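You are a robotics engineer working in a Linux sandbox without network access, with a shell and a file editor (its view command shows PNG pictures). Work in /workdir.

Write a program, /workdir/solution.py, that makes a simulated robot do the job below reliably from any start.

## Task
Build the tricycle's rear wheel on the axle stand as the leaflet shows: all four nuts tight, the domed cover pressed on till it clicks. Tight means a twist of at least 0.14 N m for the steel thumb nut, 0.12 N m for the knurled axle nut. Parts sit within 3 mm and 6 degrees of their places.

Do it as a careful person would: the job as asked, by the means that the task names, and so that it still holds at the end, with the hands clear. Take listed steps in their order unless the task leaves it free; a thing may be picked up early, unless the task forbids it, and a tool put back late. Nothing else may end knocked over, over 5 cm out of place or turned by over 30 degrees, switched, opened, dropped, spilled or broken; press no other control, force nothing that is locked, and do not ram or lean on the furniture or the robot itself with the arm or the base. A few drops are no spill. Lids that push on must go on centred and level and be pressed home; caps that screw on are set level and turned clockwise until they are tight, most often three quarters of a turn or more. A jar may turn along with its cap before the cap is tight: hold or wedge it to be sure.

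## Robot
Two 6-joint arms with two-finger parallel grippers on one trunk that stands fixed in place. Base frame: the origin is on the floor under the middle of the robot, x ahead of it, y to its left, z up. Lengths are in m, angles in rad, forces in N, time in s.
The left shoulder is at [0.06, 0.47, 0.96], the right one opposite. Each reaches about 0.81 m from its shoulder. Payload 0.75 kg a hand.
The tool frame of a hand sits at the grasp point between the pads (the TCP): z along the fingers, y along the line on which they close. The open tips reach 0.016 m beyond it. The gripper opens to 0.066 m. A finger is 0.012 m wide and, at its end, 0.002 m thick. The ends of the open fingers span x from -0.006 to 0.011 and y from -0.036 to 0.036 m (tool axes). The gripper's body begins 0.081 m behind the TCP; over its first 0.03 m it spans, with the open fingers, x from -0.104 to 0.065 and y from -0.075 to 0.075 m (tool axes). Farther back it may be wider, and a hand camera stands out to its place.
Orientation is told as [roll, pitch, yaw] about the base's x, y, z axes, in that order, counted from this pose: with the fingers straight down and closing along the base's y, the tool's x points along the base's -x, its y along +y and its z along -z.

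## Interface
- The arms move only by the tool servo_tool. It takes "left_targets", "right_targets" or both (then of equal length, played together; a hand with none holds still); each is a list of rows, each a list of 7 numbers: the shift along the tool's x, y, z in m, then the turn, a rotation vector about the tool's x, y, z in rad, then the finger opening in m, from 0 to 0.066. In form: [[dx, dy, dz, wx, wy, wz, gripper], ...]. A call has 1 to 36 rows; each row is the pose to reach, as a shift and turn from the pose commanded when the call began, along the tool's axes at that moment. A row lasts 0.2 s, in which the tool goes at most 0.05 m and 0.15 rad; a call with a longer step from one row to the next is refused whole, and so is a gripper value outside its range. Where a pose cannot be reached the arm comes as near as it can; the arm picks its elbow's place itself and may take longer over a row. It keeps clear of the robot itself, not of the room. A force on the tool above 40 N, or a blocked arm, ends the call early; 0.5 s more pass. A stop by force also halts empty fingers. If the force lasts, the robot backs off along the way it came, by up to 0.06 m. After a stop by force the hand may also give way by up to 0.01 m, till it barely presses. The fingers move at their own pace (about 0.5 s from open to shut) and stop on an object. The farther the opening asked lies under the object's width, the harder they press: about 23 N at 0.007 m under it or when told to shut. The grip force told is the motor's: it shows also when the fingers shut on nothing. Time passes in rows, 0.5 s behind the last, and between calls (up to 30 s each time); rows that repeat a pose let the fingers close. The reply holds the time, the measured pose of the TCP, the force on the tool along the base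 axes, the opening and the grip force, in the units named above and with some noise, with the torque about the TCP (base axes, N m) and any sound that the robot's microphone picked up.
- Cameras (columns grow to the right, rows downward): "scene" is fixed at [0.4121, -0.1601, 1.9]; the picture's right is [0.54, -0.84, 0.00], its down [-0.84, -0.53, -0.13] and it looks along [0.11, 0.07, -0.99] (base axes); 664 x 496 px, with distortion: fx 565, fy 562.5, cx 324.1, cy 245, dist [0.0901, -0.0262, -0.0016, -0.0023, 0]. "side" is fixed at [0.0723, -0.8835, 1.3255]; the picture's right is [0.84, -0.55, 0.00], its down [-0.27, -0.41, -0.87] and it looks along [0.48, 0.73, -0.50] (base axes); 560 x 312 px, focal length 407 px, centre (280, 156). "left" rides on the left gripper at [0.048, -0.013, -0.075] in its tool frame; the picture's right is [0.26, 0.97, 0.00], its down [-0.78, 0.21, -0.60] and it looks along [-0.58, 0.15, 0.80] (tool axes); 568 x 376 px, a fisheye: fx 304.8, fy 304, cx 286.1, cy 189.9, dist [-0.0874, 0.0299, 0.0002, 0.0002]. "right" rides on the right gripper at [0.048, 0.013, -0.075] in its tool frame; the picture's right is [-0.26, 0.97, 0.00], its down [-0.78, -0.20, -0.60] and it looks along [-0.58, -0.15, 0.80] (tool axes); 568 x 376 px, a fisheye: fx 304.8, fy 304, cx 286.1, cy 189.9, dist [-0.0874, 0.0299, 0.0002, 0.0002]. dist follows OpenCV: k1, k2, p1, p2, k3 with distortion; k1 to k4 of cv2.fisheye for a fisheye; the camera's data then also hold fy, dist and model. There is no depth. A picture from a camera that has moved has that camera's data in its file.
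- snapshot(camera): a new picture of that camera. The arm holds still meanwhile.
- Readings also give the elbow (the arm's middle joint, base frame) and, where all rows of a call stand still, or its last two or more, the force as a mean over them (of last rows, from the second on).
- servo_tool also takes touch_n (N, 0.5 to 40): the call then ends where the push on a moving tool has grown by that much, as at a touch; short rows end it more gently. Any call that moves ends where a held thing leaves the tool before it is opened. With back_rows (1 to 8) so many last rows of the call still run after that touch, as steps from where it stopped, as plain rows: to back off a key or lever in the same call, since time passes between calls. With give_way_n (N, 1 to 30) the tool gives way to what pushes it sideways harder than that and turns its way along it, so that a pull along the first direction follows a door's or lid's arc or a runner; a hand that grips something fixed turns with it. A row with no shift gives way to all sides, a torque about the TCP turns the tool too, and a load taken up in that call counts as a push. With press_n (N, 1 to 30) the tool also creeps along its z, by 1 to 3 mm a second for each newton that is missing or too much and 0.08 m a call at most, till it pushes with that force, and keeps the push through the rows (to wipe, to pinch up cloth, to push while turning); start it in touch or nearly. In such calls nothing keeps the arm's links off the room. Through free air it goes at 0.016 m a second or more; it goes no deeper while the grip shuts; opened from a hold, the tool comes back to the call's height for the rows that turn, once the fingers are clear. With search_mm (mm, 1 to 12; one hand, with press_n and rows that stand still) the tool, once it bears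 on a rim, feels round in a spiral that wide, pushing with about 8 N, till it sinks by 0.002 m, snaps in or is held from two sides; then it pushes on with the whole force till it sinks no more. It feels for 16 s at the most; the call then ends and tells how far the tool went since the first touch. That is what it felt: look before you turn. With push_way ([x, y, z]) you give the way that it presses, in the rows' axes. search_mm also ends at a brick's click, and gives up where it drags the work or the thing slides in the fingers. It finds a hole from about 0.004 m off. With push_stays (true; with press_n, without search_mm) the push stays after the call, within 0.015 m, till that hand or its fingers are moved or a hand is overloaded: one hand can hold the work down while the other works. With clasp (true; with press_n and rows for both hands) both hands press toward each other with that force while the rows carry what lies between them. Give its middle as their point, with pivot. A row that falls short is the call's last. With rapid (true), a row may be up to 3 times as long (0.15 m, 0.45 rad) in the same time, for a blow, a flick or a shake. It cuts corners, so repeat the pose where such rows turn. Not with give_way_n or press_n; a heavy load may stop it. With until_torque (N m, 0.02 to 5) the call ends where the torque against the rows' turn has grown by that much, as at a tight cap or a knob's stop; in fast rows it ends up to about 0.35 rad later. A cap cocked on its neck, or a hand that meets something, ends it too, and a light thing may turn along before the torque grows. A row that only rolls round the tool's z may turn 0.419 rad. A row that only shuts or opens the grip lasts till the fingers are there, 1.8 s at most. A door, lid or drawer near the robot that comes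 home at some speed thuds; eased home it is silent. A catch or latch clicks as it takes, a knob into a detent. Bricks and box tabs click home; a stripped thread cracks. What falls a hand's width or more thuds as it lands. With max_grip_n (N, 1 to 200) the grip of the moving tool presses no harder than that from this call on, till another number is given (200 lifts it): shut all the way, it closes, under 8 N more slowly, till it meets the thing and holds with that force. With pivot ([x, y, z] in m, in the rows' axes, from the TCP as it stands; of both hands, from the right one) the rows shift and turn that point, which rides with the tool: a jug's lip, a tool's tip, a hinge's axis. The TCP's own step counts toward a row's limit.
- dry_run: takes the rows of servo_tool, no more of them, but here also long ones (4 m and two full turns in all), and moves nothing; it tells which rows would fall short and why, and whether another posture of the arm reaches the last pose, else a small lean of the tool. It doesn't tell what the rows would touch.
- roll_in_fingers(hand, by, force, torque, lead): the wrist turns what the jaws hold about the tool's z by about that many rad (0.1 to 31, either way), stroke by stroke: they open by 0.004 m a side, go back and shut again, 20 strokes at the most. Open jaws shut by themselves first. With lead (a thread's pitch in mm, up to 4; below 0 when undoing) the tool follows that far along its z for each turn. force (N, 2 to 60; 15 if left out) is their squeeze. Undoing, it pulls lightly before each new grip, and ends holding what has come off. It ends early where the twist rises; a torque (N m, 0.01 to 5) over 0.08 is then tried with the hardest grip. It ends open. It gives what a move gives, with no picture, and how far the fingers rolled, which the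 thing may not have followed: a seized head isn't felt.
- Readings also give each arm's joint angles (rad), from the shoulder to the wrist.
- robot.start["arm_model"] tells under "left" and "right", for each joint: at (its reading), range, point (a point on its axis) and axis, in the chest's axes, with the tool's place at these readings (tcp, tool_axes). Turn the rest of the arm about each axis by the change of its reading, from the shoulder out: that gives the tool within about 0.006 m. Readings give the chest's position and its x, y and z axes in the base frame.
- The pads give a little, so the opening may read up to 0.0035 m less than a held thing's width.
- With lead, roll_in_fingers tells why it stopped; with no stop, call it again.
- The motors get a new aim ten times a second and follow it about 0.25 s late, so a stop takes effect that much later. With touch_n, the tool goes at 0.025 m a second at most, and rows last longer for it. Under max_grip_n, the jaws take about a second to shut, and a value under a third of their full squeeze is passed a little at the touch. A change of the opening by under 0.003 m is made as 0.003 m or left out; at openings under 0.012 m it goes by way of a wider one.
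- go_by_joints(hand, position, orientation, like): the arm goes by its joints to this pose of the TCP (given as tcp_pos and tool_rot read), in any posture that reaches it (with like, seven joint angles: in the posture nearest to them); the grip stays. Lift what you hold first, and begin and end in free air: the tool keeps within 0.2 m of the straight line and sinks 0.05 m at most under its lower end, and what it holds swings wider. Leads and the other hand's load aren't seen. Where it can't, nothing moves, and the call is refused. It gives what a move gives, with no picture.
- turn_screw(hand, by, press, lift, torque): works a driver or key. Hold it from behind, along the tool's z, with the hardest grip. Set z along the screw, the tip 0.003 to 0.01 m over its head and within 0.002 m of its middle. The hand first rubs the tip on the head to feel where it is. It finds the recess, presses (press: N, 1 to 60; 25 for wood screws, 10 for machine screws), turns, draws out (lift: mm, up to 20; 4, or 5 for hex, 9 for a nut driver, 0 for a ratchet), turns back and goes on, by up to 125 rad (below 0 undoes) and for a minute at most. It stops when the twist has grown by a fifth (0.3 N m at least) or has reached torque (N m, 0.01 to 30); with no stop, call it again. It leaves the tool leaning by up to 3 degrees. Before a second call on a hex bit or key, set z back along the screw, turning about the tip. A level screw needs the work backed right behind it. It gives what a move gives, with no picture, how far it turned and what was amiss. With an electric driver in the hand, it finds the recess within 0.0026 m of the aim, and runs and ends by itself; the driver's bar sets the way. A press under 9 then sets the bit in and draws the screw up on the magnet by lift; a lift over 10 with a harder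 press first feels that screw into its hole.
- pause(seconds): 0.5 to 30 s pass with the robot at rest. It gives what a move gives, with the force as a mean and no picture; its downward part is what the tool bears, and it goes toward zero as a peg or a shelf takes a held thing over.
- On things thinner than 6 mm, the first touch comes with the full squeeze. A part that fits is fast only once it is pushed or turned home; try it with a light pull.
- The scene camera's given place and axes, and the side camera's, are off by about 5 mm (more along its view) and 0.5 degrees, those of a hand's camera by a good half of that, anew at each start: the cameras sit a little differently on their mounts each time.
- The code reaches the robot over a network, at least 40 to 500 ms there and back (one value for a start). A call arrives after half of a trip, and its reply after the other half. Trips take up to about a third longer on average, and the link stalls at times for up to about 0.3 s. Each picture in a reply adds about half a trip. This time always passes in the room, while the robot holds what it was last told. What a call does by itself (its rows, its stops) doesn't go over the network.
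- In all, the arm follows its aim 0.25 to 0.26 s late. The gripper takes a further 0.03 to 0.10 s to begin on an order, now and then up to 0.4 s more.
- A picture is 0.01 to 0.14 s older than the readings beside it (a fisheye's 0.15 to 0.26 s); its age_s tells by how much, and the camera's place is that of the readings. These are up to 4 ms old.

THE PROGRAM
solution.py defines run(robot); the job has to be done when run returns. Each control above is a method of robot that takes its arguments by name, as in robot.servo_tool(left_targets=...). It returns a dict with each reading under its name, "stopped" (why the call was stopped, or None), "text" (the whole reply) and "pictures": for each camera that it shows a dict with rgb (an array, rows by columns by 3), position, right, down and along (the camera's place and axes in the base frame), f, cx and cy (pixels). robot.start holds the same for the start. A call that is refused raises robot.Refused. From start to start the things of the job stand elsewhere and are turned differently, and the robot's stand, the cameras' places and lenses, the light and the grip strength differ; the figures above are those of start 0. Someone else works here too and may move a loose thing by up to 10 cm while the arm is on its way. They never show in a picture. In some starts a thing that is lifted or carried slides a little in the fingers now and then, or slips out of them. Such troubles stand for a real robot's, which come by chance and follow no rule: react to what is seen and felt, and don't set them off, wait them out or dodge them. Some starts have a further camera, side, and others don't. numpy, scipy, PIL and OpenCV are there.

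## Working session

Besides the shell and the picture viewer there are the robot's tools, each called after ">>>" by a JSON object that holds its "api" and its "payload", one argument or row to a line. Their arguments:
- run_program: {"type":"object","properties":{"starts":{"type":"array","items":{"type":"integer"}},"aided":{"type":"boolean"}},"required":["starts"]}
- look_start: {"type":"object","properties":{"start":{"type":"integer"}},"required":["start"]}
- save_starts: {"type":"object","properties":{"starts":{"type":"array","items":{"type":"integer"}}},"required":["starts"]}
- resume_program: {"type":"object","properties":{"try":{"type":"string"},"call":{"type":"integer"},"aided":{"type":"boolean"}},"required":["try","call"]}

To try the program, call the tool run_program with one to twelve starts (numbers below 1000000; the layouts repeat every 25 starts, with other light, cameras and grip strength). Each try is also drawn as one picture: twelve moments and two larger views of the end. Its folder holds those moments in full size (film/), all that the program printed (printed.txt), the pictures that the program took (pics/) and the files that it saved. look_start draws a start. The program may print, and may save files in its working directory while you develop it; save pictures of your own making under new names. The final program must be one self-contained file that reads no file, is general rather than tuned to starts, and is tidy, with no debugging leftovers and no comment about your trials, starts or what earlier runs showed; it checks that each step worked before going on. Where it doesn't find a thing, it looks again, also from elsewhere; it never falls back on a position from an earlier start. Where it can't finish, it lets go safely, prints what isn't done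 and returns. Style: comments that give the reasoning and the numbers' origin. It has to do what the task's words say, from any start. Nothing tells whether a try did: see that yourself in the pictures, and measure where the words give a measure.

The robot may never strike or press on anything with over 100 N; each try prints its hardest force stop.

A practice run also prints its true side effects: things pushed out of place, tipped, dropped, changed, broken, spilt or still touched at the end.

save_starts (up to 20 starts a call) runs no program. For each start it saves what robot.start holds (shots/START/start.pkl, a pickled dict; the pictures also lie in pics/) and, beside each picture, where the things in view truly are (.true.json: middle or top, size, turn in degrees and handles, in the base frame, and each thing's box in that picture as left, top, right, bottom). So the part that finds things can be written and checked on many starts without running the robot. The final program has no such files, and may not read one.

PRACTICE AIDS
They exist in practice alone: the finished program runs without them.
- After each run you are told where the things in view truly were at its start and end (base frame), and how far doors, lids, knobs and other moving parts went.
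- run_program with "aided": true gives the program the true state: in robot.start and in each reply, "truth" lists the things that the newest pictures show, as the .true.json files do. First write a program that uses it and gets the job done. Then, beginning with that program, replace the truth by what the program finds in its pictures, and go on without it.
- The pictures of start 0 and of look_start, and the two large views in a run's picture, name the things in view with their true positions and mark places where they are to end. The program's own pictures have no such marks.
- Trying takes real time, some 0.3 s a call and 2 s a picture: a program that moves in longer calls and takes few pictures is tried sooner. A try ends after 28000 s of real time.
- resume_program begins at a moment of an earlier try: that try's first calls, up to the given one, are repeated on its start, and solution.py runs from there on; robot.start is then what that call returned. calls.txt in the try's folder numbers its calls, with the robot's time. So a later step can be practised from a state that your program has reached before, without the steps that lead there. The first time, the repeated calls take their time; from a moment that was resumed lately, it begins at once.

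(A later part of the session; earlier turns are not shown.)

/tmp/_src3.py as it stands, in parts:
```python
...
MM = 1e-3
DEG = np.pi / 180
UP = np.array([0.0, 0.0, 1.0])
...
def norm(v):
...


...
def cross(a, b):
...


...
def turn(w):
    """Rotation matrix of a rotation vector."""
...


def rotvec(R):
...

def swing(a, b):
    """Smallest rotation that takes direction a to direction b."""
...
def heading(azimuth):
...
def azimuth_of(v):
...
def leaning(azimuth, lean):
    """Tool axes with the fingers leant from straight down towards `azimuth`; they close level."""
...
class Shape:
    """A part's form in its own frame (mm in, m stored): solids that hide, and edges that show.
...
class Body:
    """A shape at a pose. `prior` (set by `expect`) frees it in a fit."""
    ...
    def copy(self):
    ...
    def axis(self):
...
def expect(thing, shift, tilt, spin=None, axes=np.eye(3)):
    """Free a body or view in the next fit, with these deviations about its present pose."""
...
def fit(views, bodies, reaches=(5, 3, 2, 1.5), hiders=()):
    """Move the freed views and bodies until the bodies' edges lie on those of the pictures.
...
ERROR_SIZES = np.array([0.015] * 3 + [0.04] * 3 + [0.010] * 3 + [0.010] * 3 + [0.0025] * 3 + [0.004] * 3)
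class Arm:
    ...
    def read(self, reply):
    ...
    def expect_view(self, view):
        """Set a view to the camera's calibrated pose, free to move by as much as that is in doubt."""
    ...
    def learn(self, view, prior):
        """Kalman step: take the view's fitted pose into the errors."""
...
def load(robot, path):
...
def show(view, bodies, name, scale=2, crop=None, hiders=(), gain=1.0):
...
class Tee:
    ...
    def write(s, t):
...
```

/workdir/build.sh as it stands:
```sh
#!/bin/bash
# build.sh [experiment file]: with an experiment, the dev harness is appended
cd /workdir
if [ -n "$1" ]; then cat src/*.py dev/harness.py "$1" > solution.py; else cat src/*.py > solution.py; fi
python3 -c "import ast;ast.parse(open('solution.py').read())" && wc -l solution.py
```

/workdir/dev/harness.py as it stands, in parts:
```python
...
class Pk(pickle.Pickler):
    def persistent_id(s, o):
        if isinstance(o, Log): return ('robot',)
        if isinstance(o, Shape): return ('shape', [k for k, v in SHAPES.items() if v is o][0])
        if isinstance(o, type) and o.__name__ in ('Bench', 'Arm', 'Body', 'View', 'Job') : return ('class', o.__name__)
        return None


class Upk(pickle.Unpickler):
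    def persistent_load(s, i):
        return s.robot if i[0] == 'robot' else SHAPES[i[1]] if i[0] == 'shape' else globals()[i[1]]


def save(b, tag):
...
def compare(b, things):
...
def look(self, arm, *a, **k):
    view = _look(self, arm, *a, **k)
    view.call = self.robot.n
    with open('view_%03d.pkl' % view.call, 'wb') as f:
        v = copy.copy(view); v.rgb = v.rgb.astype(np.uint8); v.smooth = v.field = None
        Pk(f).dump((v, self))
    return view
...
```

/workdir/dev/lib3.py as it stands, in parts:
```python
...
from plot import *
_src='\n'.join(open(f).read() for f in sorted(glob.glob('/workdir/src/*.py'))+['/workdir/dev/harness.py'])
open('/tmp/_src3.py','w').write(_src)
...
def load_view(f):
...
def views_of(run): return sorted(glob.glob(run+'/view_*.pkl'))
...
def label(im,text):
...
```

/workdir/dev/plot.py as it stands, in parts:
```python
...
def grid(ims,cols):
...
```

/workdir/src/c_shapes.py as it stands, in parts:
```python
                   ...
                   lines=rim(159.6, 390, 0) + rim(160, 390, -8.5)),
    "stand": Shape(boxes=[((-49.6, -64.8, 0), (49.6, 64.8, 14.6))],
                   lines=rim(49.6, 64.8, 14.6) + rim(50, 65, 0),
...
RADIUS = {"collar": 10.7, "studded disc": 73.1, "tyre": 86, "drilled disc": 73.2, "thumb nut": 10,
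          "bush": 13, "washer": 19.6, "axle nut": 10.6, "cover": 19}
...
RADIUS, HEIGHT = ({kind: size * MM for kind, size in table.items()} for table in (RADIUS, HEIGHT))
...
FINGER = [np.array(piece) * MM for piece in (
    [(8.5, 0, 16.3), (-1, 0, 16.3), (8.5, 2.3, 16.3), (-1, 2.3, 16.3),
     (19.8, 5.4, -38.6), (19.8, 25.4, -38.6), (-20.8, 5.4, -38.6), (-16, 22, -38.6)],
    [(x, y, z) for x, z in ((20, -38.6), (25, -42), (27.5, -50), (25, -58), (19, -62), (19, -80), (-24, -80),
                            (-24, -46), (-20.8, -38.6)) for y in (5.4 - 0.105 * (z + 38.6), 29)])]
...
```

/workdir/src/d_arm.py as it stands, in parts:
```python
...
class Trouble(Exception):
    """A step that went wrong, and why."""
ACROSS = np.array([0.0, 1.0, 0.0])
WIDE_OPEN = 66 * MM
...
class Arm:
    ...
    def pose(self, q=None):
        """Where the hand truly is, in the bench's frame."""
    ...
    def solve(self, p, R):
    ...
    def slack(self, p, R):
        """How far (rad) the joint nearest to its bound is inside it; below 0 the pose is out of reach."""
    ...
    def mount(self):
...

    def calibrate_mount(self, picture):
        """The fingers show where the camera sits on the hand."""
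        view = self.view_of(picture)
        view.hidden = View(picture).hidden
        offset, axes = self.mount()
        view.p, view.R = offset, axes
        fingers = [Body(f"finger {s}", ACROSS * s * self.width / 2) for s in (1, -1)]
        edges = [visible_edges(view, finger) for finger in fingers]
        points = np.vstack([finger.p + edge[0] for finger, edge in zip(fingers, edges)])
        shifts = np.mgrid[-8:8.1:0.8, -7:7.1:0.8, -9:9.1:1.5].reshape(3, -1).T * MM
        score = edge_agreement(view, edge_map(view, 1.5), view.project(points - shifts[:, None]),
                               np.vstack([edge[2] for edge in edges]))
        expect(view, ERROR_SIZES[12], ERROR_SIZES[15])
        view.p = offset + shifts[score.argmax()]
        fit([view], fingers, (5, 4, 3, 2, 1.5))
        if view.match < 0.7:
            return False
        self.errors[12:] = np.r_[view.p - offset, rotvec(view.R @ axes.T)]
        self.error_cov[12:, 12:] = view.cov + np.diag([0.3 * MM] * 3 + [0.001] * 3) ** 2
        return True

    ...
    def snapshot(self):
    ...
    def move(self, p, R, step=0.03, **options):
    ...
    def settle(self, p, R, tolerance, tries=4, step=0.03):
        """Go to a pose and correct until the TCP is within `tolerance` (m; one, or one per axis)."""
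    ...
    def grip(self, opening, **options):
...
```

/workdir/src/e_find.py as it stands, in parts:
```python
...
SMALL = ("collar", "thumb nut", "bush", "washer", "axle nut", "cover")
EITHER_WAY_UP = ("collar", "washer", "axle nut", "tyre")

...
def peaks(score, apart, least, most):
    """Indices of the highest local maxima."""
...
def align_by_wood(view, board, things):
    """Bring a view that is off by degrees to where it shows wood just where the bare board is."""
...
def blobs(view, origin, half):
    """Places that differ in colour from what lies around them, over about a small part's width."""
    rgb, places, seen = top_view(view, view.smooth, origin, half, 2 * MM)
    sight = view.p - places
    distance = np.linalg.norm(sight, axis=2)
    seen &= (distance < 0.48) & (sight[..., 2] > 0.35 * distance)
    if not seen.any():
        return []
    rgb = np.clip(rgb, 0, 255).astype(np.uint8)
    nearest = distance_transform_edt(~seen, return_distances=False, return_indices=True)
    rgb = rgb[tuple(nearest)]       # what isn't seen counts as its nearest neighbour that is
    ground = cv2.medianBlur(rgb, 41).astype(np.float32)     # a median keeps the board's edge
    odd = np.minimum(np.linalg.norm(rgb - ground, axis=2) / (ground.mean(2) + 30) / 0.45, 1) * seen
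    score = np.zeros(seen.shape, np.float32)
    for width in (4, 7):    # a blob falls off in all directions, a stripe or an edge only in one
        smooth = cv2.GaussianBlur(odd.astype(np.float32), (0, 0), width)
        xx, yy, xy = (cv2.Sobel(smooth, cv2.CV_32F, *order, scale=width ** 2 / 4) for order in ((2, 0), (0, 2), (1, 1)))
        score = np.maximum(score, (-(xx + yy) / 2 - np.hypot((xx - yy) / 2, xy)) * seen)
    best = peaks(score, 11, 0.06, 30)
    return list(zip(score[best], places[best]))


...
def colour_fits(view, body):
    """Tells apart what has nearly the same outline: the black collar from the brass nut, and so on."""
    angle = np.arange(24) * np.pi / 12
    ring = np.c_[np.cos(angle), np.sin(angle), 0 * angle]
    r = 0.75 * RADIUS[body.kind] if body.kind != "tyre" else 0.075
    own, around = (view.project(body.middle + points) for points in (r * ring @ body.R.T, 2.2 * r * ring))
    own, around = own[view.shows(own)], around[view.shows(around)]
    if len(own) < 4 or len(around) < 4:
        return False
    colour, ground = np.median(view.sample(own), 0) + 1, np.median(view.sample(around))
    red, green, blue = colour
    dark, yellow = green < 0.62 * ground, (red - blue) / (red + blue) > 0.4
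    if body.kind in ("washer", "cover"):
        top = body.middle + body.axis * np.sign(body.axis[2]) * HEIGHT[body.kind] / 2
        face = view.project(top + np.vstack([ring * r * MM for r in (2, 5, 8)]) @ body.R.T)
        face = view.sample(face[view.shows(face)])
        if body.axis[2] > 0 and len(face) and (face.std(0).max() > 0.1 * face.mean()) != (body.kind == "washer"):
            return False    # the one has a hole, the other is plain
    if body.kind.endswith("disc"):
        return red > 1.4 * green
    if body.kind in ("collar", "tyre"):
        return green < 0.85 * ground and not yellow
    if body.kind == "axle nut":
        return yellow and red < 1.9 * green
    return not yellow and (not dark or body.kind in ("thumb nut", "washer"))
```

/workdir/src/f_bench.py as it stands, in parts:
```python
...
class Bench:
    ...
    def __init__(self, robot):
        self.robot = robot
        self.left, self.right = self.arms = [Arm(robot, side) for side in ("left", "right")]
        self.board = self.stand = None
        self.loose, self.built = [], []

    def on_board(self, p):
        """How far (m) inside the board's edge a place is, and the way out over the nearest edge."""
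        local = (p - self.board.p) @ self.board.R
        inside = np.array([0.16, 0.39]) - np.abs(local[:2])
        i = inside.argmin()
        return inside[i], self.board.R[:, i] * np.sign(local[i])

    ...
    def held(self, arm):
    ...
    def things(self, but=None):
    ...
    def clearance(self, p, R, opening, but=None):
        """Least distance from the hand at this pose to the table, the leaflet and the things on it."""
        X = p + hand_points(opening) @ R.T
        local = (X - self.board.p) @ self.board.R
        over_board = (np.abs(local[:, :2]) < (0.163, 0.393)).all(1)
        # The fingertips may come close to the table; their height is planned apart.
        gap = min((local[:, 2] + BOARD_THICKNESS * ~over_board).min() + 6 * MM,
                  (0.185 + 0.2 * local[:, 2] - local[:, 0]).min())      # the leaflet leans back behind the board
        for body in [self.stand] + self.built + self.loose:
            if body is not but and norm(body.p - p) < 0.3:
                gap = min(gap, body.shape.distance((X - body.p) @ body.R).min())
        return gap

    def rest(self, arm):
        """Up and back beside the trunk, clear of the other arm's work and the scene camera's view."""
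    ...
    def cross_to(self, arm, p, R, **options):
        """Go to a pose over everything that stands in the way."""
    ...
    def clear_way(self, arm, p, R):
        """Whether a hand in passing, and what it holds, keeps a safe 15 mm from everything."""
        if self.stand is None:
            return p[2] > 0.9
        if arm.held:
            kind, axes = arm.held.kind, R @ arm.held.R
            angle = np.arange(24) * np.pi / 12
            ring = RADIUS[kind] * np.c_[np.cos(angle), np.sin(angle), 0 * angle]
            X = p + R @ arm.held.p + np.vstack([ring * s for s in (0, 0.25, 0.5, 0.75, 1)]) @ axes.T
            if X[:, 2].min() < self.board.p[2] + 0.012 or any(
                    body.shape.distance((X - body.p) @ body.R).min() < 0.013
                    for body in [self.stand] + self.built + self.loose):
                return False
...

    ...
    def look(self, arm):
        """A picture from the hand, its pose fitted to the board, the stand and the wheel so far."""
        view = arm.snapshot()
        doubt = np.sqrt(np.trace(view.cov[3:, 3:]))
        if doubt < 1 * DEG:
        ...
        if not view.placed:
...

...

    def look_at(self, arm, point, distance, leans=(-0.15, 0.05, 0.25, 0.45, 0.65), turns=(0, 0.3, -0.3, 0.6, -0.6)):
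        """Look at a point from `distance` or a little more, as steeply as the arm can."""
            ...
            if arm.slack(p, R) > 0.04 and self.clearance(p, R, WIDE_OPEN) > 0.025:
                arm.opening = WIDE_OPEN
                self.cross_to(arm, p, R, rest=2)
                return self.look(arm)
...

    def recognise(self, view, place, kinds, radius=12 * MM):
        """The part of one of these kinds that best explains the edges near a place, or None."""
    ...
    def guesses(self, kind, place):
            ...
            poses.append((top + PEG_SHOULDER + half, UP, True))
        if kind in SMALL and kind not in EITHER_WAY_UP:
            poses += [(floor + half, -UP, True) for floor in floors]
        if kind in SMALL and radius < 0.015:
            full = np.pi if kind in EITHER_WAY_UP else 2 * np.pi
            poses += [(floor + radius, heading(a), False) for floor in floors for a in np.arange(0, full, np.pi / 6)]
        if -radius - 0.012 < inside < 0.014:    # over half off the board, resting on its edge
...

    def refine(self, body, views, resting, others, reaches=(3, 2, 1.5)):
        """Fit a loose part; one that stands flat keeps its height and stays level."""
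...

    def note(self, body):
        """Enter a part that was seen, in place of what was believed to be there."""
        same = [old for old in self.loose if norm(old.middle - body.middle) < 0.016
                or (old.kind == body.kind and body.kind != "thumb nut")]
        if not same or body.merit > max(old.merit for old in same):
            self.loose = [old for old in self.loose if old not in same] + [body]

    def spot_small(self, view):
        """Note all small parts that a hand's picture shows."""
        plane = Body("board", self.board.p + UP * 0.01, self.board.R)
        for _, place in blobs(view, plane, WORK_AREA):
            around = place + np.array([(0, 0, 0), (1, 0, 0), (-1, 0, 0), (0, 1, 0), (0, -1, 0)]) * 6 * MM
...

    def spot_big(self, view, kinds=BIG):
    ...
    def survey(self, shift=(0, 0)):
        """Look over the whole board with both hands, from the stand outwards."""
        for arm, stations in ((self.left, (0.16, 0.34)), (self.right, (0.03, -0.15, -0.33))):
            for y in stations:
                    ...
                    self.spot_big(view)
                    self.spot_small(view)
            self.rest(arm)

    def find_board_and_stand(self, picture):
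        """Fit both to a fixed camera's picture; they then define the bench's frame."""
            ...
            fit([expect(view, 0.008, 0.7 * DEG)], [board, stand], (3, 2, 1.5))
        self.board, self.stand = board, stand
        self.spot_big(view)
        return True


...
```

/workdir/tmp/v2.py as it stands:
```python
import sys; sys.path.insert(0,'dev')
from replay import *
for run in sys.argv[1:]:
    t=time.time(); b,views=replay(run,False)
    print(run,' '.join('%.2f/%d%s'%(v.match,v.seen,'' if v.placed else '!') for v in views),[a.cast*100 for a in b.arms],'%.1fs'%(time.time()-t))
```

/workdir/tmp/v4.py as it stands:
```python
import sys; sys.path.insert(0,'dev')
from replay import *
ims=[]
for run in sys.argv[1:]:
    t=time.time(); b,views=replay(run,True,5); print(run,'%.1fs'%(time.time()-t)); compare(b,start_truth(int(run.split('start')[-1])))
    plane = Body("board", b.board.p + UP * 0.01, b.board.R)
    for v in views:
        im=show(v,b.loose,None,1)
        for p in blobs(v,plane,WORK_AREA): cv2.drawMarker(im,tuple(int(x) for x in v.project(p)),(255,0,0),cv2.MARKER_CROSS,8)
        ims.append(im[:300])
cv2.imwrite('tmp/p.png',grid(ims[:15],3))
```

View /workdir/tmp/p.png

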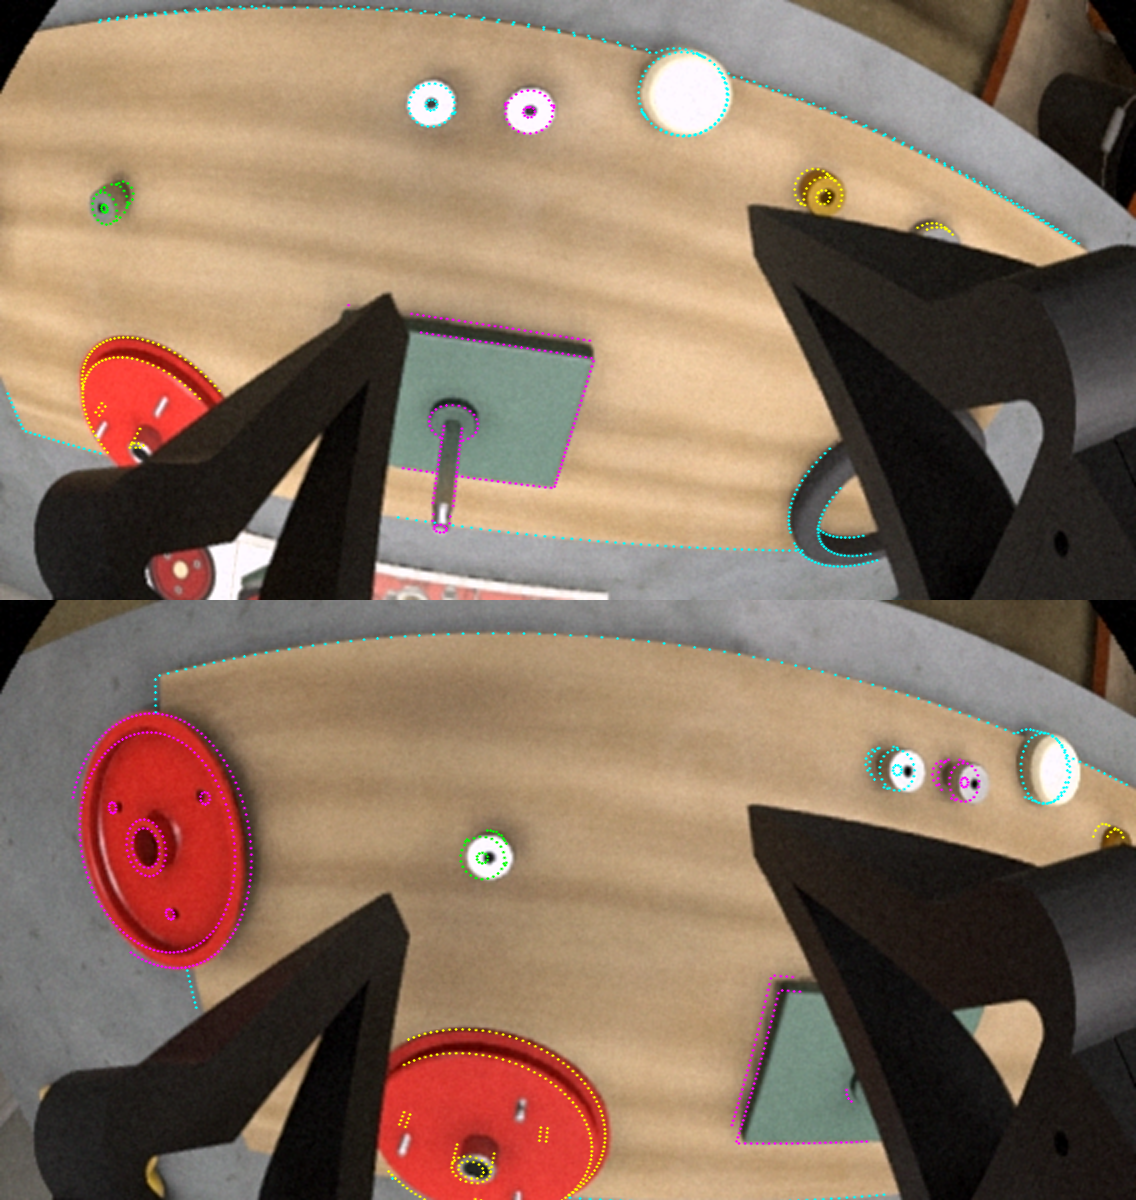

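```bash
cd /workdir; python3 - <<'E'
p='src/f_bench.py'; s=open(p).read()
old=s[s.index("        doubt = np.sqrt(np.trace(view.cov[3:, 3:]))"):s.index("    def look_at(")]
new='''        self.place(arm, view)
        return view

    def place(self, arm, view):
        """Fit the view to the landmarks; if they lie on its edges, the arm learns from that."""
        cov = arm.error_cov
        for lost in (0, 0.3):
            arm.error_cov = cov + np.diag(np.r_[lost * ERROR_SIZES[:12], np.zeros(6)]) ** 2
            prior, trials = arm.expect_view(view), [copy.copy(view)]
            if np.trace(view.cov[3:, 3:]) > (0.25 * DEG) ** 2:  # enough to take one edge for its neighbour
                trials.append(copy.copy(view))
                align_by_wood(trials[-1], self.board, self.things())
            for trial in trials:
                # The scene camera found these two to about a millimetre; the axle is the frame's origin.
                marks = [expect(self.board.copy(), (0.8 * MM, 0.8 * MM, 0.3 * MM), 0.0005, 0.001),
                         expect(self.stand.copy(), 0.02 * MM, 0.0002, 0.005)] + self.built
                fit([trial], marks, (4, 3, 2, 1.5), self.loose + self.held(arm))
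            best = max(trials, key=evidence)
            if best.seen > 40 and best.match > 0.58:
                view.__dict__.update(best.__dict__, placed=True)
                arm.learn(view, prior)
                return
        arm.error_cov = cov
        arm.expect_view(view)
        view.prior, view.match, view.seen = None, 0, 0

'''
s=s.replace(old,new)
s=s.replace('''        if kind in SMALL and kind not in EITHER_WAY_UP:
''','''        if kind in ("thumb nut", "bush"):
''')
old=s[s.index("    def note(self, body):"):s.index("    def spot_small(")]
new='''    def note(self, body):
        """Enter a part that was seen, unless a clearer sighting speaks against it."""
        rivals = [old for old in self.loose if norm(old.middle - body.middle) < 0.018]
        left = COUNT.get(body.kind, 1) - sum(old.kind == body.kind for old in self.built)
        alike = sorted((old for old in self.loose if old.kind == body.kind and old not in rivals),
                       key=lambda old: -old.merit)
        rivals += alike[max(left - 1, 0):]
        if left and all(body.merit > old.merit for old in rivals):
            self.loose = [old for old in self.loose if old not in rivals] + [body]

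'''
s=s.replace(old,new)
open(p,'w').write(s)
p='src/e_find.py'; s=open(p).read()
s=s.replace("best = peaks(score, 11, 0.06, 30)","best = peaks(score, 11, 0.11, 20)")
s=s.replace('EITHER_WAY_UP = (','COUNT = {"thumb nut": 3}    # one of each other part\nEITHER_WAY_UP = (')
s=s.replace("if body.axis[2] > 0 and len(face) and","if len(face) and")
open(p,'w').write(s)
E
python3 tmp/v2.py runs/007_start{0,1,2,10,13,22} | cut -c1-66,120-; sed -i 's/for p in blobs/for _,p in blobs/' tmp/v4.py;  python3 tmp/v4.py runs/007_start{1,10,13,0,2,22}
```

```text
runs/007_start0 0.72/423 0.86/261 0.75/449 0.79/228 0.89/173 [arra)] 3.4s
runs/007_start1 0.73/307 0.87/296 0.75/368 0.71/301 0.69/186 [arra)] 3.0s
runs/007_start2 0.73/409 0.78/160 0.76/391 0.78/257 0.87/133 [arra)] 3.4s
runs/007_start10 0.77/363 0.80/253 0.73/343 0.72/302 0.79/154 [arr])] 2.9s
runs/007_start13 0.79/348 0.85/317 0.73/370 0.81/257 0.86/126 [arr])] 3.3s
runs/007_start22 0.74/375 0.82/158 0.76/482 0.78/232 0.86/108 [arr])] 3.3s
runs/007_start1 14.2s
runs/007_start10 15.7s
runs/007_start13 17.9s
   MISSING thumb nut [0.355, -0.357, 0.75] 180
   count 10 ['washer', 'thumb nut', 'tyre', 'collar', 'bush', 'cover', 'axle nut', 'studded disc', 'drilled disc', 'thumb nut']
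runs/007_start0 18.5s
   drilled disc err [-0.8 -2.   1.8] tilt 7/8 m 0.70
   thumb nut err [-0.3 -2.5 -0.3] tilt 0/0 m 0.78
runs/007_start2 17.0s
runs/007_start22 17.9s
```

```bash
cd /workdir; cat > tmp/g1.py <<'E'
import sys; sys.path.insert(0,'dev')
from lib3 import *
L=pickle.load(open('runs/006_start1/log.pkl','rb'))['log']
ims=[]
for e in L:
    if e['call']=='snapshot' and e['note'].get('tag') in('thick axle washer','black axle collar'):
        ims.append(np.asarray(list(e['rep']['pictures'].values())[0]['rgb'])[:230,:,::-1])
cv2.imwrite('tmp/p.png',grid(ims[:6],3))
E
python3 tmp/g1.py
```

```text
(no output)
```

View /workdir/tmp/p.png

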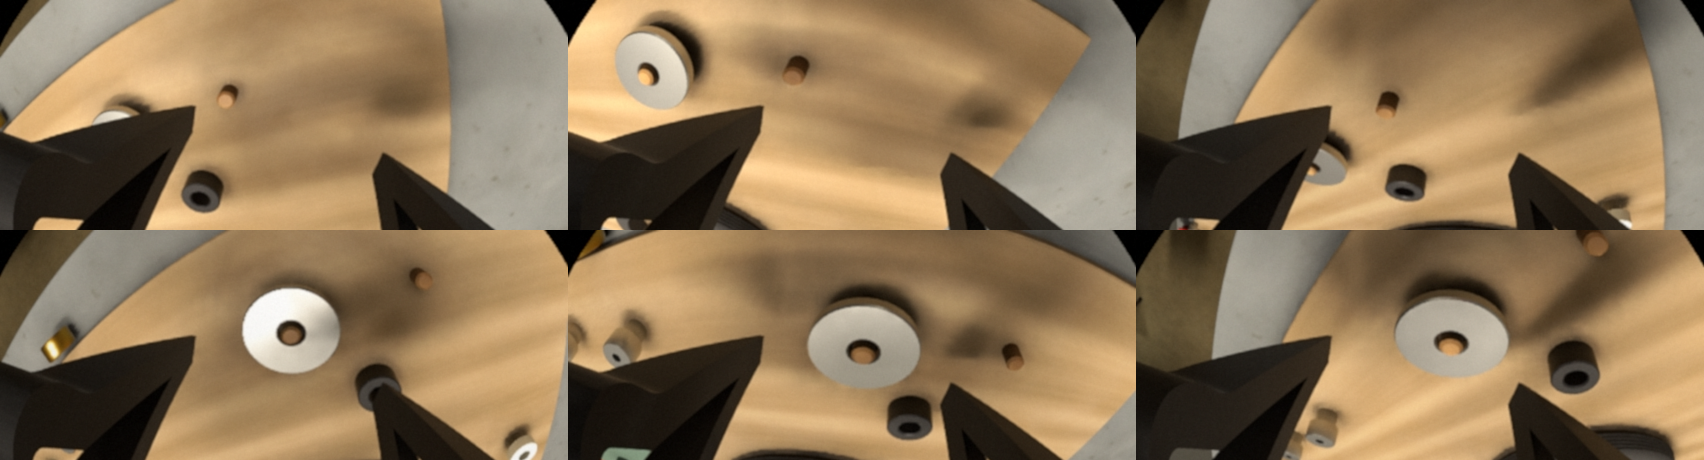

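```bash
cd /workdir; python3 - <<'E'
p='src/c_shapes.py'; s=open(p).read()
s=s.replace('''    "stand": Shape(''','''    "pegs": Shape(tubes=[(-110, y, 0, 4.2, 0, 13) for y in (230, 290)],     # part of the board
                  rings=[(-110, y, 4.2, 13) for y in (230, 290)]),
    "stand": Shape(''')
open(p,'w').write(s)
p='src/f_bench.py'; s=open(p).read()
s=s.replace("self.board = self.stand = None","self.board = self.pegs = self.stand = None")
s=s.replace("        self.board, self.stand = board, stand\n",'        self.board, self.pegs, self.stand = board, Body("pegs", board.p, board.R), stand\n')
s=s.replace('''        for body in [self.stand] + self.built + self.loose:
            if body is not but and norm(body.p - p) < 0.3:''','''        for body in [self.stand, self.pegs] + self.built + self.loose:
            if body is not but and (norm(body.p - p) < 0.3 or body is self.pegs):''')
s=s.replace('''                    for body in [self.stand] + self.built + self.loose):''','''                    for body in [self.stand, self.pegs] + self.built + self.loose):''')
s=s.replace('''            poses += [(floor + radius, heading(a), False) for floor in floors for a in np.arange(0, full, np.pi / 6)]''','''            # Of two like ends, the top is the one that fell outwards, off the board.
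            ways = azimuth_of(outward) + np.arange(-full / 2, full / 2, np.pi / 6)
            poses += [(floor + radius, heading(way), False) for floor in floors for way in ways]''')
s=s.replace('''                arm.opening = WIDE_OPEN
                self.cross_to''','''                self.rest(self.other(arm))
                arm.opening = WIDE_OPEN
                self.cross_to''')
s=s.replace('''    def on_board(self, p):''','''    def other(self, arm):
        return self.left if arm is self.right else self.right

    def on_board(self, p):''')
s=s.replace('''                    self.spot_small(view)
            self.rest(arm)
''','''                    self.spot_small(view)
''')
s=s.replace("for arm, stations in ((self.left, (0.16, 0.34)), (self.right, (0.03, -0.15, -0.33))):","for arm, stations in ((self.right, (0.03, -0.15, -0.33)), (self.left, (0.16, 0.34))):")
open(p,'w').write(s)
p='src/d_arm.py'; s=open(p).read()
s=s.replace('''    def calibrate_mount(self, picture):''','''    def hand_in(self, view):
        """The hand's pose when the view was taken, from the camera's."""
        offset, axes = self.mount()
        R = view.R @ (turn(self.errors[15:]) @ axes).T
        return view.p - R @ (offset + self.errors[12:15]), R

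    def calibrate_mount(self, picture):''')
open(p,'w').write(s)
E
cat > src/g_handle.py <<'E'


# -------------------------------------------------------- taking and passing parts

PINCH = np.array([3.5, 0, 11]) * MM     # in the tool frame: where the toed-in fingertips press
TIP_CORNERS = FINGER[0][:2]
# For each part, in mm: the width that the fingers meet, the best height to pinch it at, and the
# height of what lies under the fingertips there (on the board, on the part or on the wheel).
GRIPS = {kind: np.array(sizes) * MM for kind, sizes in {
    "collar": (21.4, 7, 0), "studded disc": (21.6, 26, 12), "tyre": (19.3, 11, 4.5),
    "drilled disc": (32.2, 10, 2.7), "thumb nut": (19.8, 15.5, 0), "bush": (26, 15, 7), "washer": (39.2, 3, 0),
    "axle nut": (20.8, 7, 0), "cover": (38, 10, 2)}.items()}
TYRE_WALL = 76.3 * MM       # radius of the middle of the tyre's wall
PLAY = 14 * MM              # the fingers come down this much wider than the part
HOVER = 32 * MM             # height over a grasp from which the hand looks and comes down
SPINS = np.arange(0, 360, 10) * DEG


def grasp(kind, spin, slant, side=1):
    """A part as it sits in the hand, taken with the fingers at `slant` to its axis.

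    The tyre is too wide for the hand and is taken by its wall, on the hand's left or right `side`.
    """
    _, height, ledge = GRIPS[kind]
    R = leaning(spin, slant)
    p = -R @ PINCH + (side * TYRE_WALL * R[:, 1] if kind == "tyre" else 0)
    p[2] += max(height, ledge + 0.8 * MM - ((TIP_CORNERS - PINCH) @ R[2]).min())
    return Body(kind, -p @ R, R.T)


def hand_for(held, p, R):
    """The hand's pose that puts what it holds at the pose p, R."""
    R = R @ held.R.T
    return p - R @ held.p, R


def lowest_point(body):
    """Height of the lowest point of a part, however it is turned."""
    _, _, _, outer, z0, z1 = body.shape.tubes.T
    return body.p[2] + (np.minimum(z0 * body.axis[2], z1 * body.axis[2]) - outer * np.sin(body.tilt)).min()


def lowest_tip(p, R, opening):
    return p[2] + (TIP_CORNERS @ R[2]).min() - abs(R[2, 1]) * opening / 2


class Handler(Bench):
    """Finds parts, picks them up, and passes or turns them until the right hand holds them well."""

    def ease(self, arm, p, R, opening, but=None, rise=HOVER):
        """Up to 1: how well a hand reaches a pose from above and has room there; 0 or less: not at all."""
        reach = (min(arm.slack(p, R), arm.slack(p + UP * rise, R)) - 0.015) / 0.3
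        if reach <= 0:
            return 0.0
        room = (self.clearance(p, R, opening, but) - 1 * MM) / (4.5 * MM)
        return min(reach, room, 1) * (0.9 - 0.1 * np.cos(arm.solve(p, R)[5]) ** 0 + 0.1 * np.cos(arm.solve(p, R)[3]))

    def best_seat(self, held, seats, rise):
        """Of the ways to put the held part on its seat, the easiest: (ease, the part's pose)."""
        opening = GRIPS[held.kind][0] + 8 * MM
        return max(((self.ease(self.right, *hand_for(held, seat.p, seat.R), opening, rise=rise), seat)
                    for seat in seats), key=lambda way: way[0])

    def grasps(self, arm, part, slants):
        """The grasps that this arm can take on a part where it lies: (ease, slant, the part in the hand)."""
        opening = GRIPS[part.kind][0] + PLAY
        for slant, spin, side in itertools.product(slants, SPINS, (1, -1) if part.kind == "tyre" else (1,)):
            held = grasp(part.kind, spin, slant, side)
            p, R = hand_for(held, part.p, part.R)
            if R[2, 2] > -0.55 or abs(R[2, 1]) > 0.3:       # from above, and closing about level
                continue
            floor = max(self.floor(p + R @ (PINCH + ACROSS * s * opening / 2)) for s in (1, -1))
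            short = max(floor + 0.5 * MM - lowest_tip(p, R, opening), 0)
            if short < 3 * MM:
                held.p = held.p - UP * short @ R
                ease = self.ease(arm, p + UP * short, R, opening, part)
                if ease > 0:
                    yield ease * (1 - 2 * abs(R[2, 1])) * (1 - short / (6 * MM)), slant, held

    def locate(self, kind):
        """The part of this kind, freshly seen from close by; if it was moved, it is sought again."""
        for attempt in range(6):
            parts = [body for body in self.loose if body.kind == kind]
            if not parts:
                self.survey(((0, 0), (0.07, 0.08), (-0.04, -0.08))[attempt % 3])
                continue
            part = max(parts, key=lambda body: body.merit)
            arm = self.right if norm((part.p - self.right.shoulder)[:2]) < 0.72 else self.left
            self.loose.remove(part)
            for distance in (0.12 + RADIUS[kind], 0.25):
                self.loose.append(part)
                view = self.look_at(arm, part.middle, distance)
                self.loose.remove(part)
                if view is None:
                    continue
                found = self.recognise(view, part.middle, SMALL if kind in SMALL else (kind,))
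                if found:
                    self.note(found)
                else:
                    self.spot_big(view)
                    self.spot_small(view)
                if found and found.kind == kind and found in self.loose:
                    found.views = [view]
                    return found
                if any(body.kind == kind for body in self.loose) and kind != "thumb nut":
                    break
        raise Trouble(f"the {kind} is nowhere to be seen")

    def pick(self, arm, part, held):
        """Take a part with this grasp. False if it had moved or did not come along."""
        width = GRIPS[part.kind][0]
        p, R = hand_for(held, part.p, part.R)
        self.rest(self.other(arm))
        arm.opening = width + PLAY
        self.cross_to(arm, p + UP * HOVER, R, rest=2)
        view, seen = self.look(arm), part.copy()
        self.refine(seen, [view], part.resting, self.things(part))
        if seen.all_round < 0.4 or norm(seen.p - part.p) > 5 * MM:
            print(f"the {part.kind} is not as it was seen", seen.all_round, (seen.p - part.p) / MM)
            return False
        self.refine(seen, [view] + part.views, False, self.things(part), (2, 1.5), steady=part.resting)
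        print("pick", part.kind, "moved", (seen.p - part.p) / MM, "match %.2f" % seen.match, "tilt %.1f" % (seen.tilt / DEG))
        p = p + seen.middle - part.middle
        arm.settle(p + UP * 12 * MM, R, 1.5 * MM, 2, 0.012)
        arm.settle(p, R, np.array([1, 1, 0.5]) * MM, 3, 0.005)
        print("  at", (arm.pose()[0] - p) @ leaning(azimuth_of(-R[:, 0]), 0) / MM, rotvec(arm.pose()[1] @ R.T) / DEG)
        p, R = arm.pose()
        arm.held = Body(part.kind, (seen.p - p) @ R * (1, part.kind == "tyre", 1) if False else (seen.p - p) @ R, R.T @ seen.R)
        arm.held.p -= ACROSS * ((arm.held.p + arm.held.axis * GRIPS[part.kind][1])[1] if part.kind != "tyre" else 0)
        arm.grip(0)
        print("  width %.1f of %.1f" % (arm.width / MM, width / MM), arm.reply[arm.side + "_gripper_force"], (arm.pose()[0] - p) / MM)
        self.loose.remove(part)
        arm.move(p + UP * HOVER, R, 0.012, rest=2)
        return self.check_hold(arm, self.look(arm))

    def check_hold(self, arm, view):
        """Measure how the part sits in the hand; False if the hand is empty."""
        p, R = arm.hand_in(view)
        body = Body(arm.held.kind, p + R @ arm.held.p, R @ arm.held.R)
        expect(body, 1 * MM, 0.1, 0.03)
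        fit([view], [body], (5, 3, 2, 1.5))
        new = Body(body.kind, (body.p - p) @ R, R.T @ body.R)
        print("  hold: match %.2f/%.2f n %d" % (body.match, body.all_round, body.seen), "shift", (new.middle - arm.held.middle) @ R.T @ leaning(azimuth_of(-R[:, 0]), 0) / MM,
              "turn", rotvec(new.R @ arm.held.R.T) / DEG, "width %.1f" % (arm.width / MM))
        arm.held = new
        return arm.width > GRIPS[body.kind][0] - 6 * MM

    def free_spots(self, kind):
        """Places on the board that both hands reach and nothing lies near, the best first."""
        x, y = np.mgrid[-0.12:0.121:0.02, -0.36:0.361:0.02].reshape(2, -1)
        X = self.board.p + np.c_[x, y, 0 * x] @ self.board.R.T
        room = np.min([body.shape.distance((X + UP * 0.008 - body.p) @ body.R)
                       for body in [self.stand, self.pegs] + self.built + self.loose], 0) - RADIUS[kind]
        far = np.linalg.norm((X - self.right.shoulder)[:, :2], axis=1)
        return X, np.minimum(room / 0.045, 1) - np.abs(far - 0.62) / 0.2 - 9 * (room < 0.012) - 9 * (far > 0.7)

    def set_down(self, arm):
        """Stand the held part on a free spot in the right hand's reach, as upright as the hand allows."""
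        held, opening = arm.held, GRIPS[arm.held.kind][0] + PLAY
        spots, merit = self.free_spots(held.kind)
        merit -= np.maximum(np.linalg.norm((spots - arm.shoulder)[:, :2], axis=1) - 0.64, 0) / 0.08
        ways = []
        for i in np.argsort(-merit)[:12]:
            for azimuth in SPINS[::2]:
                upright = swing(leaning(azimuth, 0) @ held.axis, UP)
                lean = np.clip(-rotvec(upright) @ cross(UP, heading(azimuth)), -31 * DEG, 50 * DEG)
                R = leaning(azimuth, lean)
                body = Body(held.kind, R @ held.p, R @ held.R)
                p = spots[i] - body.middle * (1, 1, 0) - UP * min(lowest_point(body), lowest_tip(np.zeros(3), R, 0))
                ease = self.ease(arm, p, R, opening)
                if ease > 0:
                    ways.append((merit[i] + ease - body.tilt, p, R))
        if not ways:
            raise Trouble(f"there is no place to put the {held.kind} down")
        _, p, R = max(ways, key=lambda way: way[0])
        self.cross_to(arm, p + UP * 20 * MM, R, rest=2)
        self.check_hold(arm, self.look(arm))
        arm.settle(p, R, np.array([3, 3, 0.7]) * MM, 3, 0.006)
        print("  down", (arm.pose()[0] - p) / MM)
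        body, = self.held(arm)
        body.merit, arm.held = 1, None
        arm.grip(opening)
        self.loose.append(body)
        arm.move(p + UP * HOVER, R, 0.015, rest=0)

    def take(self, kind, seats, rise):
        """Get a part into the right hand, held so that it can be put on one of the seats."""
        for _ in range(8):
            part = self.locate(kind)
            seat_ease, ways = {}, []
            for ease, slant, held in self.grasps(self.right, part, np.arange(0, 51, 5) * DEG):
                key = id(held) if len(seats) < len(SPINS) else (slant, held.p[1] > 0.03)
                if key not in seat_ease:
                    seat_ease[key] = self.best_seat(held, seats, rise)[0]
                if seat_ease[key] > 0:
                    ways.append((min(ease, seat_ease[key]) + 0.2 * ease - 0.3 * slant, slant, held))
            if ways:
                merit, slant, held = max(ways, key=lambda way: way[0])
                print("take", kind, "merit %.2f slant %.0f" % (merit, slant / DEG))
                if self.pick(self.right, part, held):
                    return
                continue
            # Out of the right hand's reach, or lying askew: stand it somewhere better first.
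            ways = [(ease - 0.2 * abs(slant) - 3 * max(slant - 50 * DEG, -31 * DEG - slant, 0), slant, arm, held) for arm in self.arms
                    for ease, slant, held in self.grasps(arm, part, np.arange(-175, 180, 5) * DEG)]
            if not ways:
                raise Trouble(f"neither hand can get at the {kind}")
            merit, slant, arm, held = max(ways, key=lambda way: way[0])
            print("relay", kind, arm.side, "merit %.2f slant %.0f" % (merit, slant / DEG))
            if self.pick(arm, part, held):
                self.set_down(arm)
        raise Trouble(f"the {kind} could not be picked up")
E
python3 - <<'E'
p='/workdir/src/f_bench.py'; s=open(p).read()
old=s[s.index("    def refine(self"):s.index("    def note(self")]
new='''    def refine(self, body, views, resting, others, reaches=(3, 2, 1.5), steady=False):
        """Fit a loose part; one that stands flat keeps its height and stays level."""
        spin = 0.1 if body.kind.endswith("disc") else 0.01
        if resting or steady:
            expect(body, (0.01, 0.01, 0.4 * MM if resting else 1 * MM), 0.005, spin)
        else:
            expect(body, (0.01, 0.01, 2 * MM), 0.2)
        fit(views, [body], reaches, others)
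        body.resting = resting

'''
s=s.replace(old,new)
open(p,'w').write(s)
p='/workdir/src/g_handle.py'; s=open(p).read()
s=s.replace("(0.9 - 0.1 * np.cos(arm.solve(p, R)[5]) ** 0 + 0.1 * np.cos(arm.solve(p, R)[3]))","(0.8 + 0.1 * np.cos(arm.solve(p, R)[[3, 5]]).sum())")
s=s.replace('(seen.p - p) @ R * (1, part.kind == "tyre", 1) if False else (seen.p - p) @ R','(seen.p - p) @ R')
open(p,'w').write(s)
p='/workdir/dev/harness.py'; s=open(p).read()
s=s.replace("('Bench', 'Arm', 'Body', 'View', 'Job')","('Bench', 'Handler', 'Arm', 'Body', 'View', 'Job')")
s=s.replace("        if isinstance(o, Shape)","        if isinstance(o, View) and not getattr(o, 'keep', 0): return ('none',)\n        if isinstance(o, Shape)")
s=s.replace("return s.robot if i[0] == 'robot'","return None if i[0] == 'none' else s.robot if i[0] == 'robot'")
s=s.replace("v.smooth = v.field = None","v.smooth = v.field = None; v.keep = 1")
s+='''
def begin(robot, cls):
    b = cls(robot)
    if not all([a.calibrate_mount(robot.start['pictures'][a.side]) for a in b.arms]): print('! mount failed')
    for a in b.arms: b.rest(a)
    pic = robot.snapshot(camera='scene')['pictures']['scene']
    T = robot.last_truth
    if not b.find_board_and_stand(pic): print('! no board'); raise Trouble()
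    b.survey()
    if T: compare(b, T)
    save(b, 'survey')
    return b

'''
open(p,'w').write(s)
E
cat > exp/e2.py <<'E'
def go(robot):
    b = begin(robot, Handler)
    seats = [Body('collar', b.stand.p + UP * 22.6 * MM, turn(UP * s)) for s in SPINS]
    b.take('collar', seats, 0.078)
    save(b, 'collar_held')
E
./build.sh exp/e2.py
```

```text
1485 solution.py
```

>>> {"api": "run_program", "payload": {
  "starts": [0],
  "aided": true
}}

```text
start 0: the program ran to its end; ended at 162 s after 63 calls; force stops 0; side effects: wheel collar is still touched; picture: runs/009_start0/film.png
truly, at the start (base frame, m): black axle collar middle [0.509, 0.331, 0.746], turned 153.0 degrees; studded wheel disc middle [0.706, -0.311, 0.765], turned 179.0 degrees; solid tyre middle [0.671, 0.221, 0.76], turned -178.0 degrees; drilled wheel disc middle [0.532, -0.495, 0.756], turned -87.0 degrees; nylon wheel bush middle [0.531, 0.243, 0.758], turned -22.0 degrees; thick axle washer middle [0.49, 0.13, 0.759], turned -90.0 degrees; steel thumb nut middle [0.476, -0.13, 0.759], turned -173.0 degrees; steel thumb nut middle [0.473, -0.091, 0.759], turned -1.0 degrees; steel thumb nut middle [0.536, -0.304, 0.759], turned 66.0 degrees; knurled axle nut middle [0.479, 0.049, 0.755], turned 79.0 degrees; domed axle cover middle [0.452, -0.031, 0.759], turned 21.0 degrees
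truly, at the end (base frame, m): black axle collar middle [0.489, 0.068, 0.788], turned -19.0 degrees; studded wheel disc middle [0.706, -0.311, 0.765], turned 179.0 degrees; solid tyre middle [0.671, 0.221, 0.76], turned -178.0 degrees; drilled wheel disc middle [0.532, -0.495, 0.756], turned -87.0 degrees; nylon wheel bush middle [0.531, 0.243, 0.758], turned -22.0 degrees; thick axle washer middle [0.49, 0.13, 0.759], turned -90.0 degrees; steel thumb nut middle [0.476, -0.13, 0.759], turned -173.0 degrees; steel thumb nut middle [0.473, -0.091, 0.759], turned -1.0 degrees; steel thumb nut middle [0.536, -0.304, 0.759], turned 66.0 degrees; knurled axle nut middle [0.475, 0.047, 0.755], turned 78.0 degrees; domed axle cover middle [0.452, -0.031, 0.759], turned 21.0 degrees; wheel board middle [0.6, -0.1, 0.752], turned -90.0 degrees; axle stand middle [0.64, -0.1, 0.795], turned -90.0 degrees
```

```bash
cd /workdir; cat $(ls -d runs/* | tail -1)/out.txt
```

```text
   collar err [-3.2 -1.1  0.2] tilt 0/0 m 0.91
   tyre err [-1.7 -1.1 -0.5] tilt 0/0 m 0.95
   drilled disc err [-1.1 -2.2  2.6] tilt 7/8 m 0.67
   bush err [-2.5 -0.6 -0.3] tilt 0/0 m 0.83
   thumb nut err [-0.7  2.8 -0.3] tilt 0/0 m 0.83
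   MISSING axle nut [0.479, 0.049, 0.755] 0
   cover err [-2.2  2.1  0.3] tilt 0/0 m 0.78
   count 10 ['cover', 'thumb nut', 'studded disc', 'thumb nut', 'drilled disc', 'thumb nut', 'collar', 'washer', 'bush', 'tyre']
== state survey at call 14, t=35, cpu=16
relay collar left merit 1.00 slant 0
pick collar moved [-0.5  0.1  1. ] match 0.64 tilt 0.0
  at [ 0.2 -0.7 -1.4] [-0.3 -0.1  0.4]
  width 20.4 of 21.4 23.0 [0.4 0.6 0.2]
  hold: match 0.55/0.49 n 111 shift [-0.2 -0.1  0.4] turn [-0.  -0.6  0. ] width 20.4
  hold: match 0.56/0.51 n 110 shift [ 0.  -0.4 -0.3] turn [-1.6 -1.4 -0. ] width 20.4
  down [ 7.9 -2.1 12.9]
take collar merit -0.03 slant 45
the collar is not as it was seen 0.35911605948573677 [ 0.8 -0.4 -0.6]
take collar merit -0.07 slant 50
the collar is not as it was seen 0.20169555865817634 [-0.7 -0.   2. ]
take collar merit -0.07 slant 50
the collar is not as it was seen 0.2478036951379778 [-0.2 -0.   0.9]
take collar merit -0.07 slant 50
the collar is not as it was seen 0.2134203881095545 [-0.8  0.4  1.3]
take collar merit -0.07 slant 50
pick collar moved [-1.2 -0.3  2.1] match 0.63 tilt 97.9
  at [ 0.6  1.2 -0.9] [ 0.1 -0.3  0. ]
  width 21.1 of 21.4 22.9 [ 0.1 -0.2 -0.1]
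  hold: match 0.74/0.07 n 91 shift [ 0.2 -0.   0.4] turn [0.3 2.8 0.9] width 21.1
== state collar_held at call 63, t=162, cpu=27
end: calls 63 t=162 cpu=27
```

```bash
cd /workdir; cat > tmp/vw.py <<'E'
import sys; sys.path.insert(0,'dev')
from lib3 import *
# vw.py run first last [cols scale height]
run=sys.argv[1]; a,z=int(sys.argv[2]),int(sys.argv[3]); cols=int(sys.argv[4]) if len(sys.argv)>4 else 3
sc=float(sys.argv[5]) if len(sys.argv)>5 else 1; crop=[int(x) for x in sys.argv[6].split(',')] if len(sys.argv)>6 else (0,0,568,280)
ims=[]
for f in views_of(run):
    n=int(f[-7:-4] if f[-8]=='_' else f[-8:-4])
    if not a<=n<=z: continue
    v,b=load_view(f)
    ims.append(label(show(v,[b.board,b.pegs]+b.things(),None,sc,crop,gain=1.15),'%d m%.2f n%d %s'%(n,v.match,v.seen,v.placed)))
cv2.imwrite('tmp/p.png',grid(ims,cols))
E
python3 tmp/vw.py runs/009_start0 0 40
```

```text
(no output)
```

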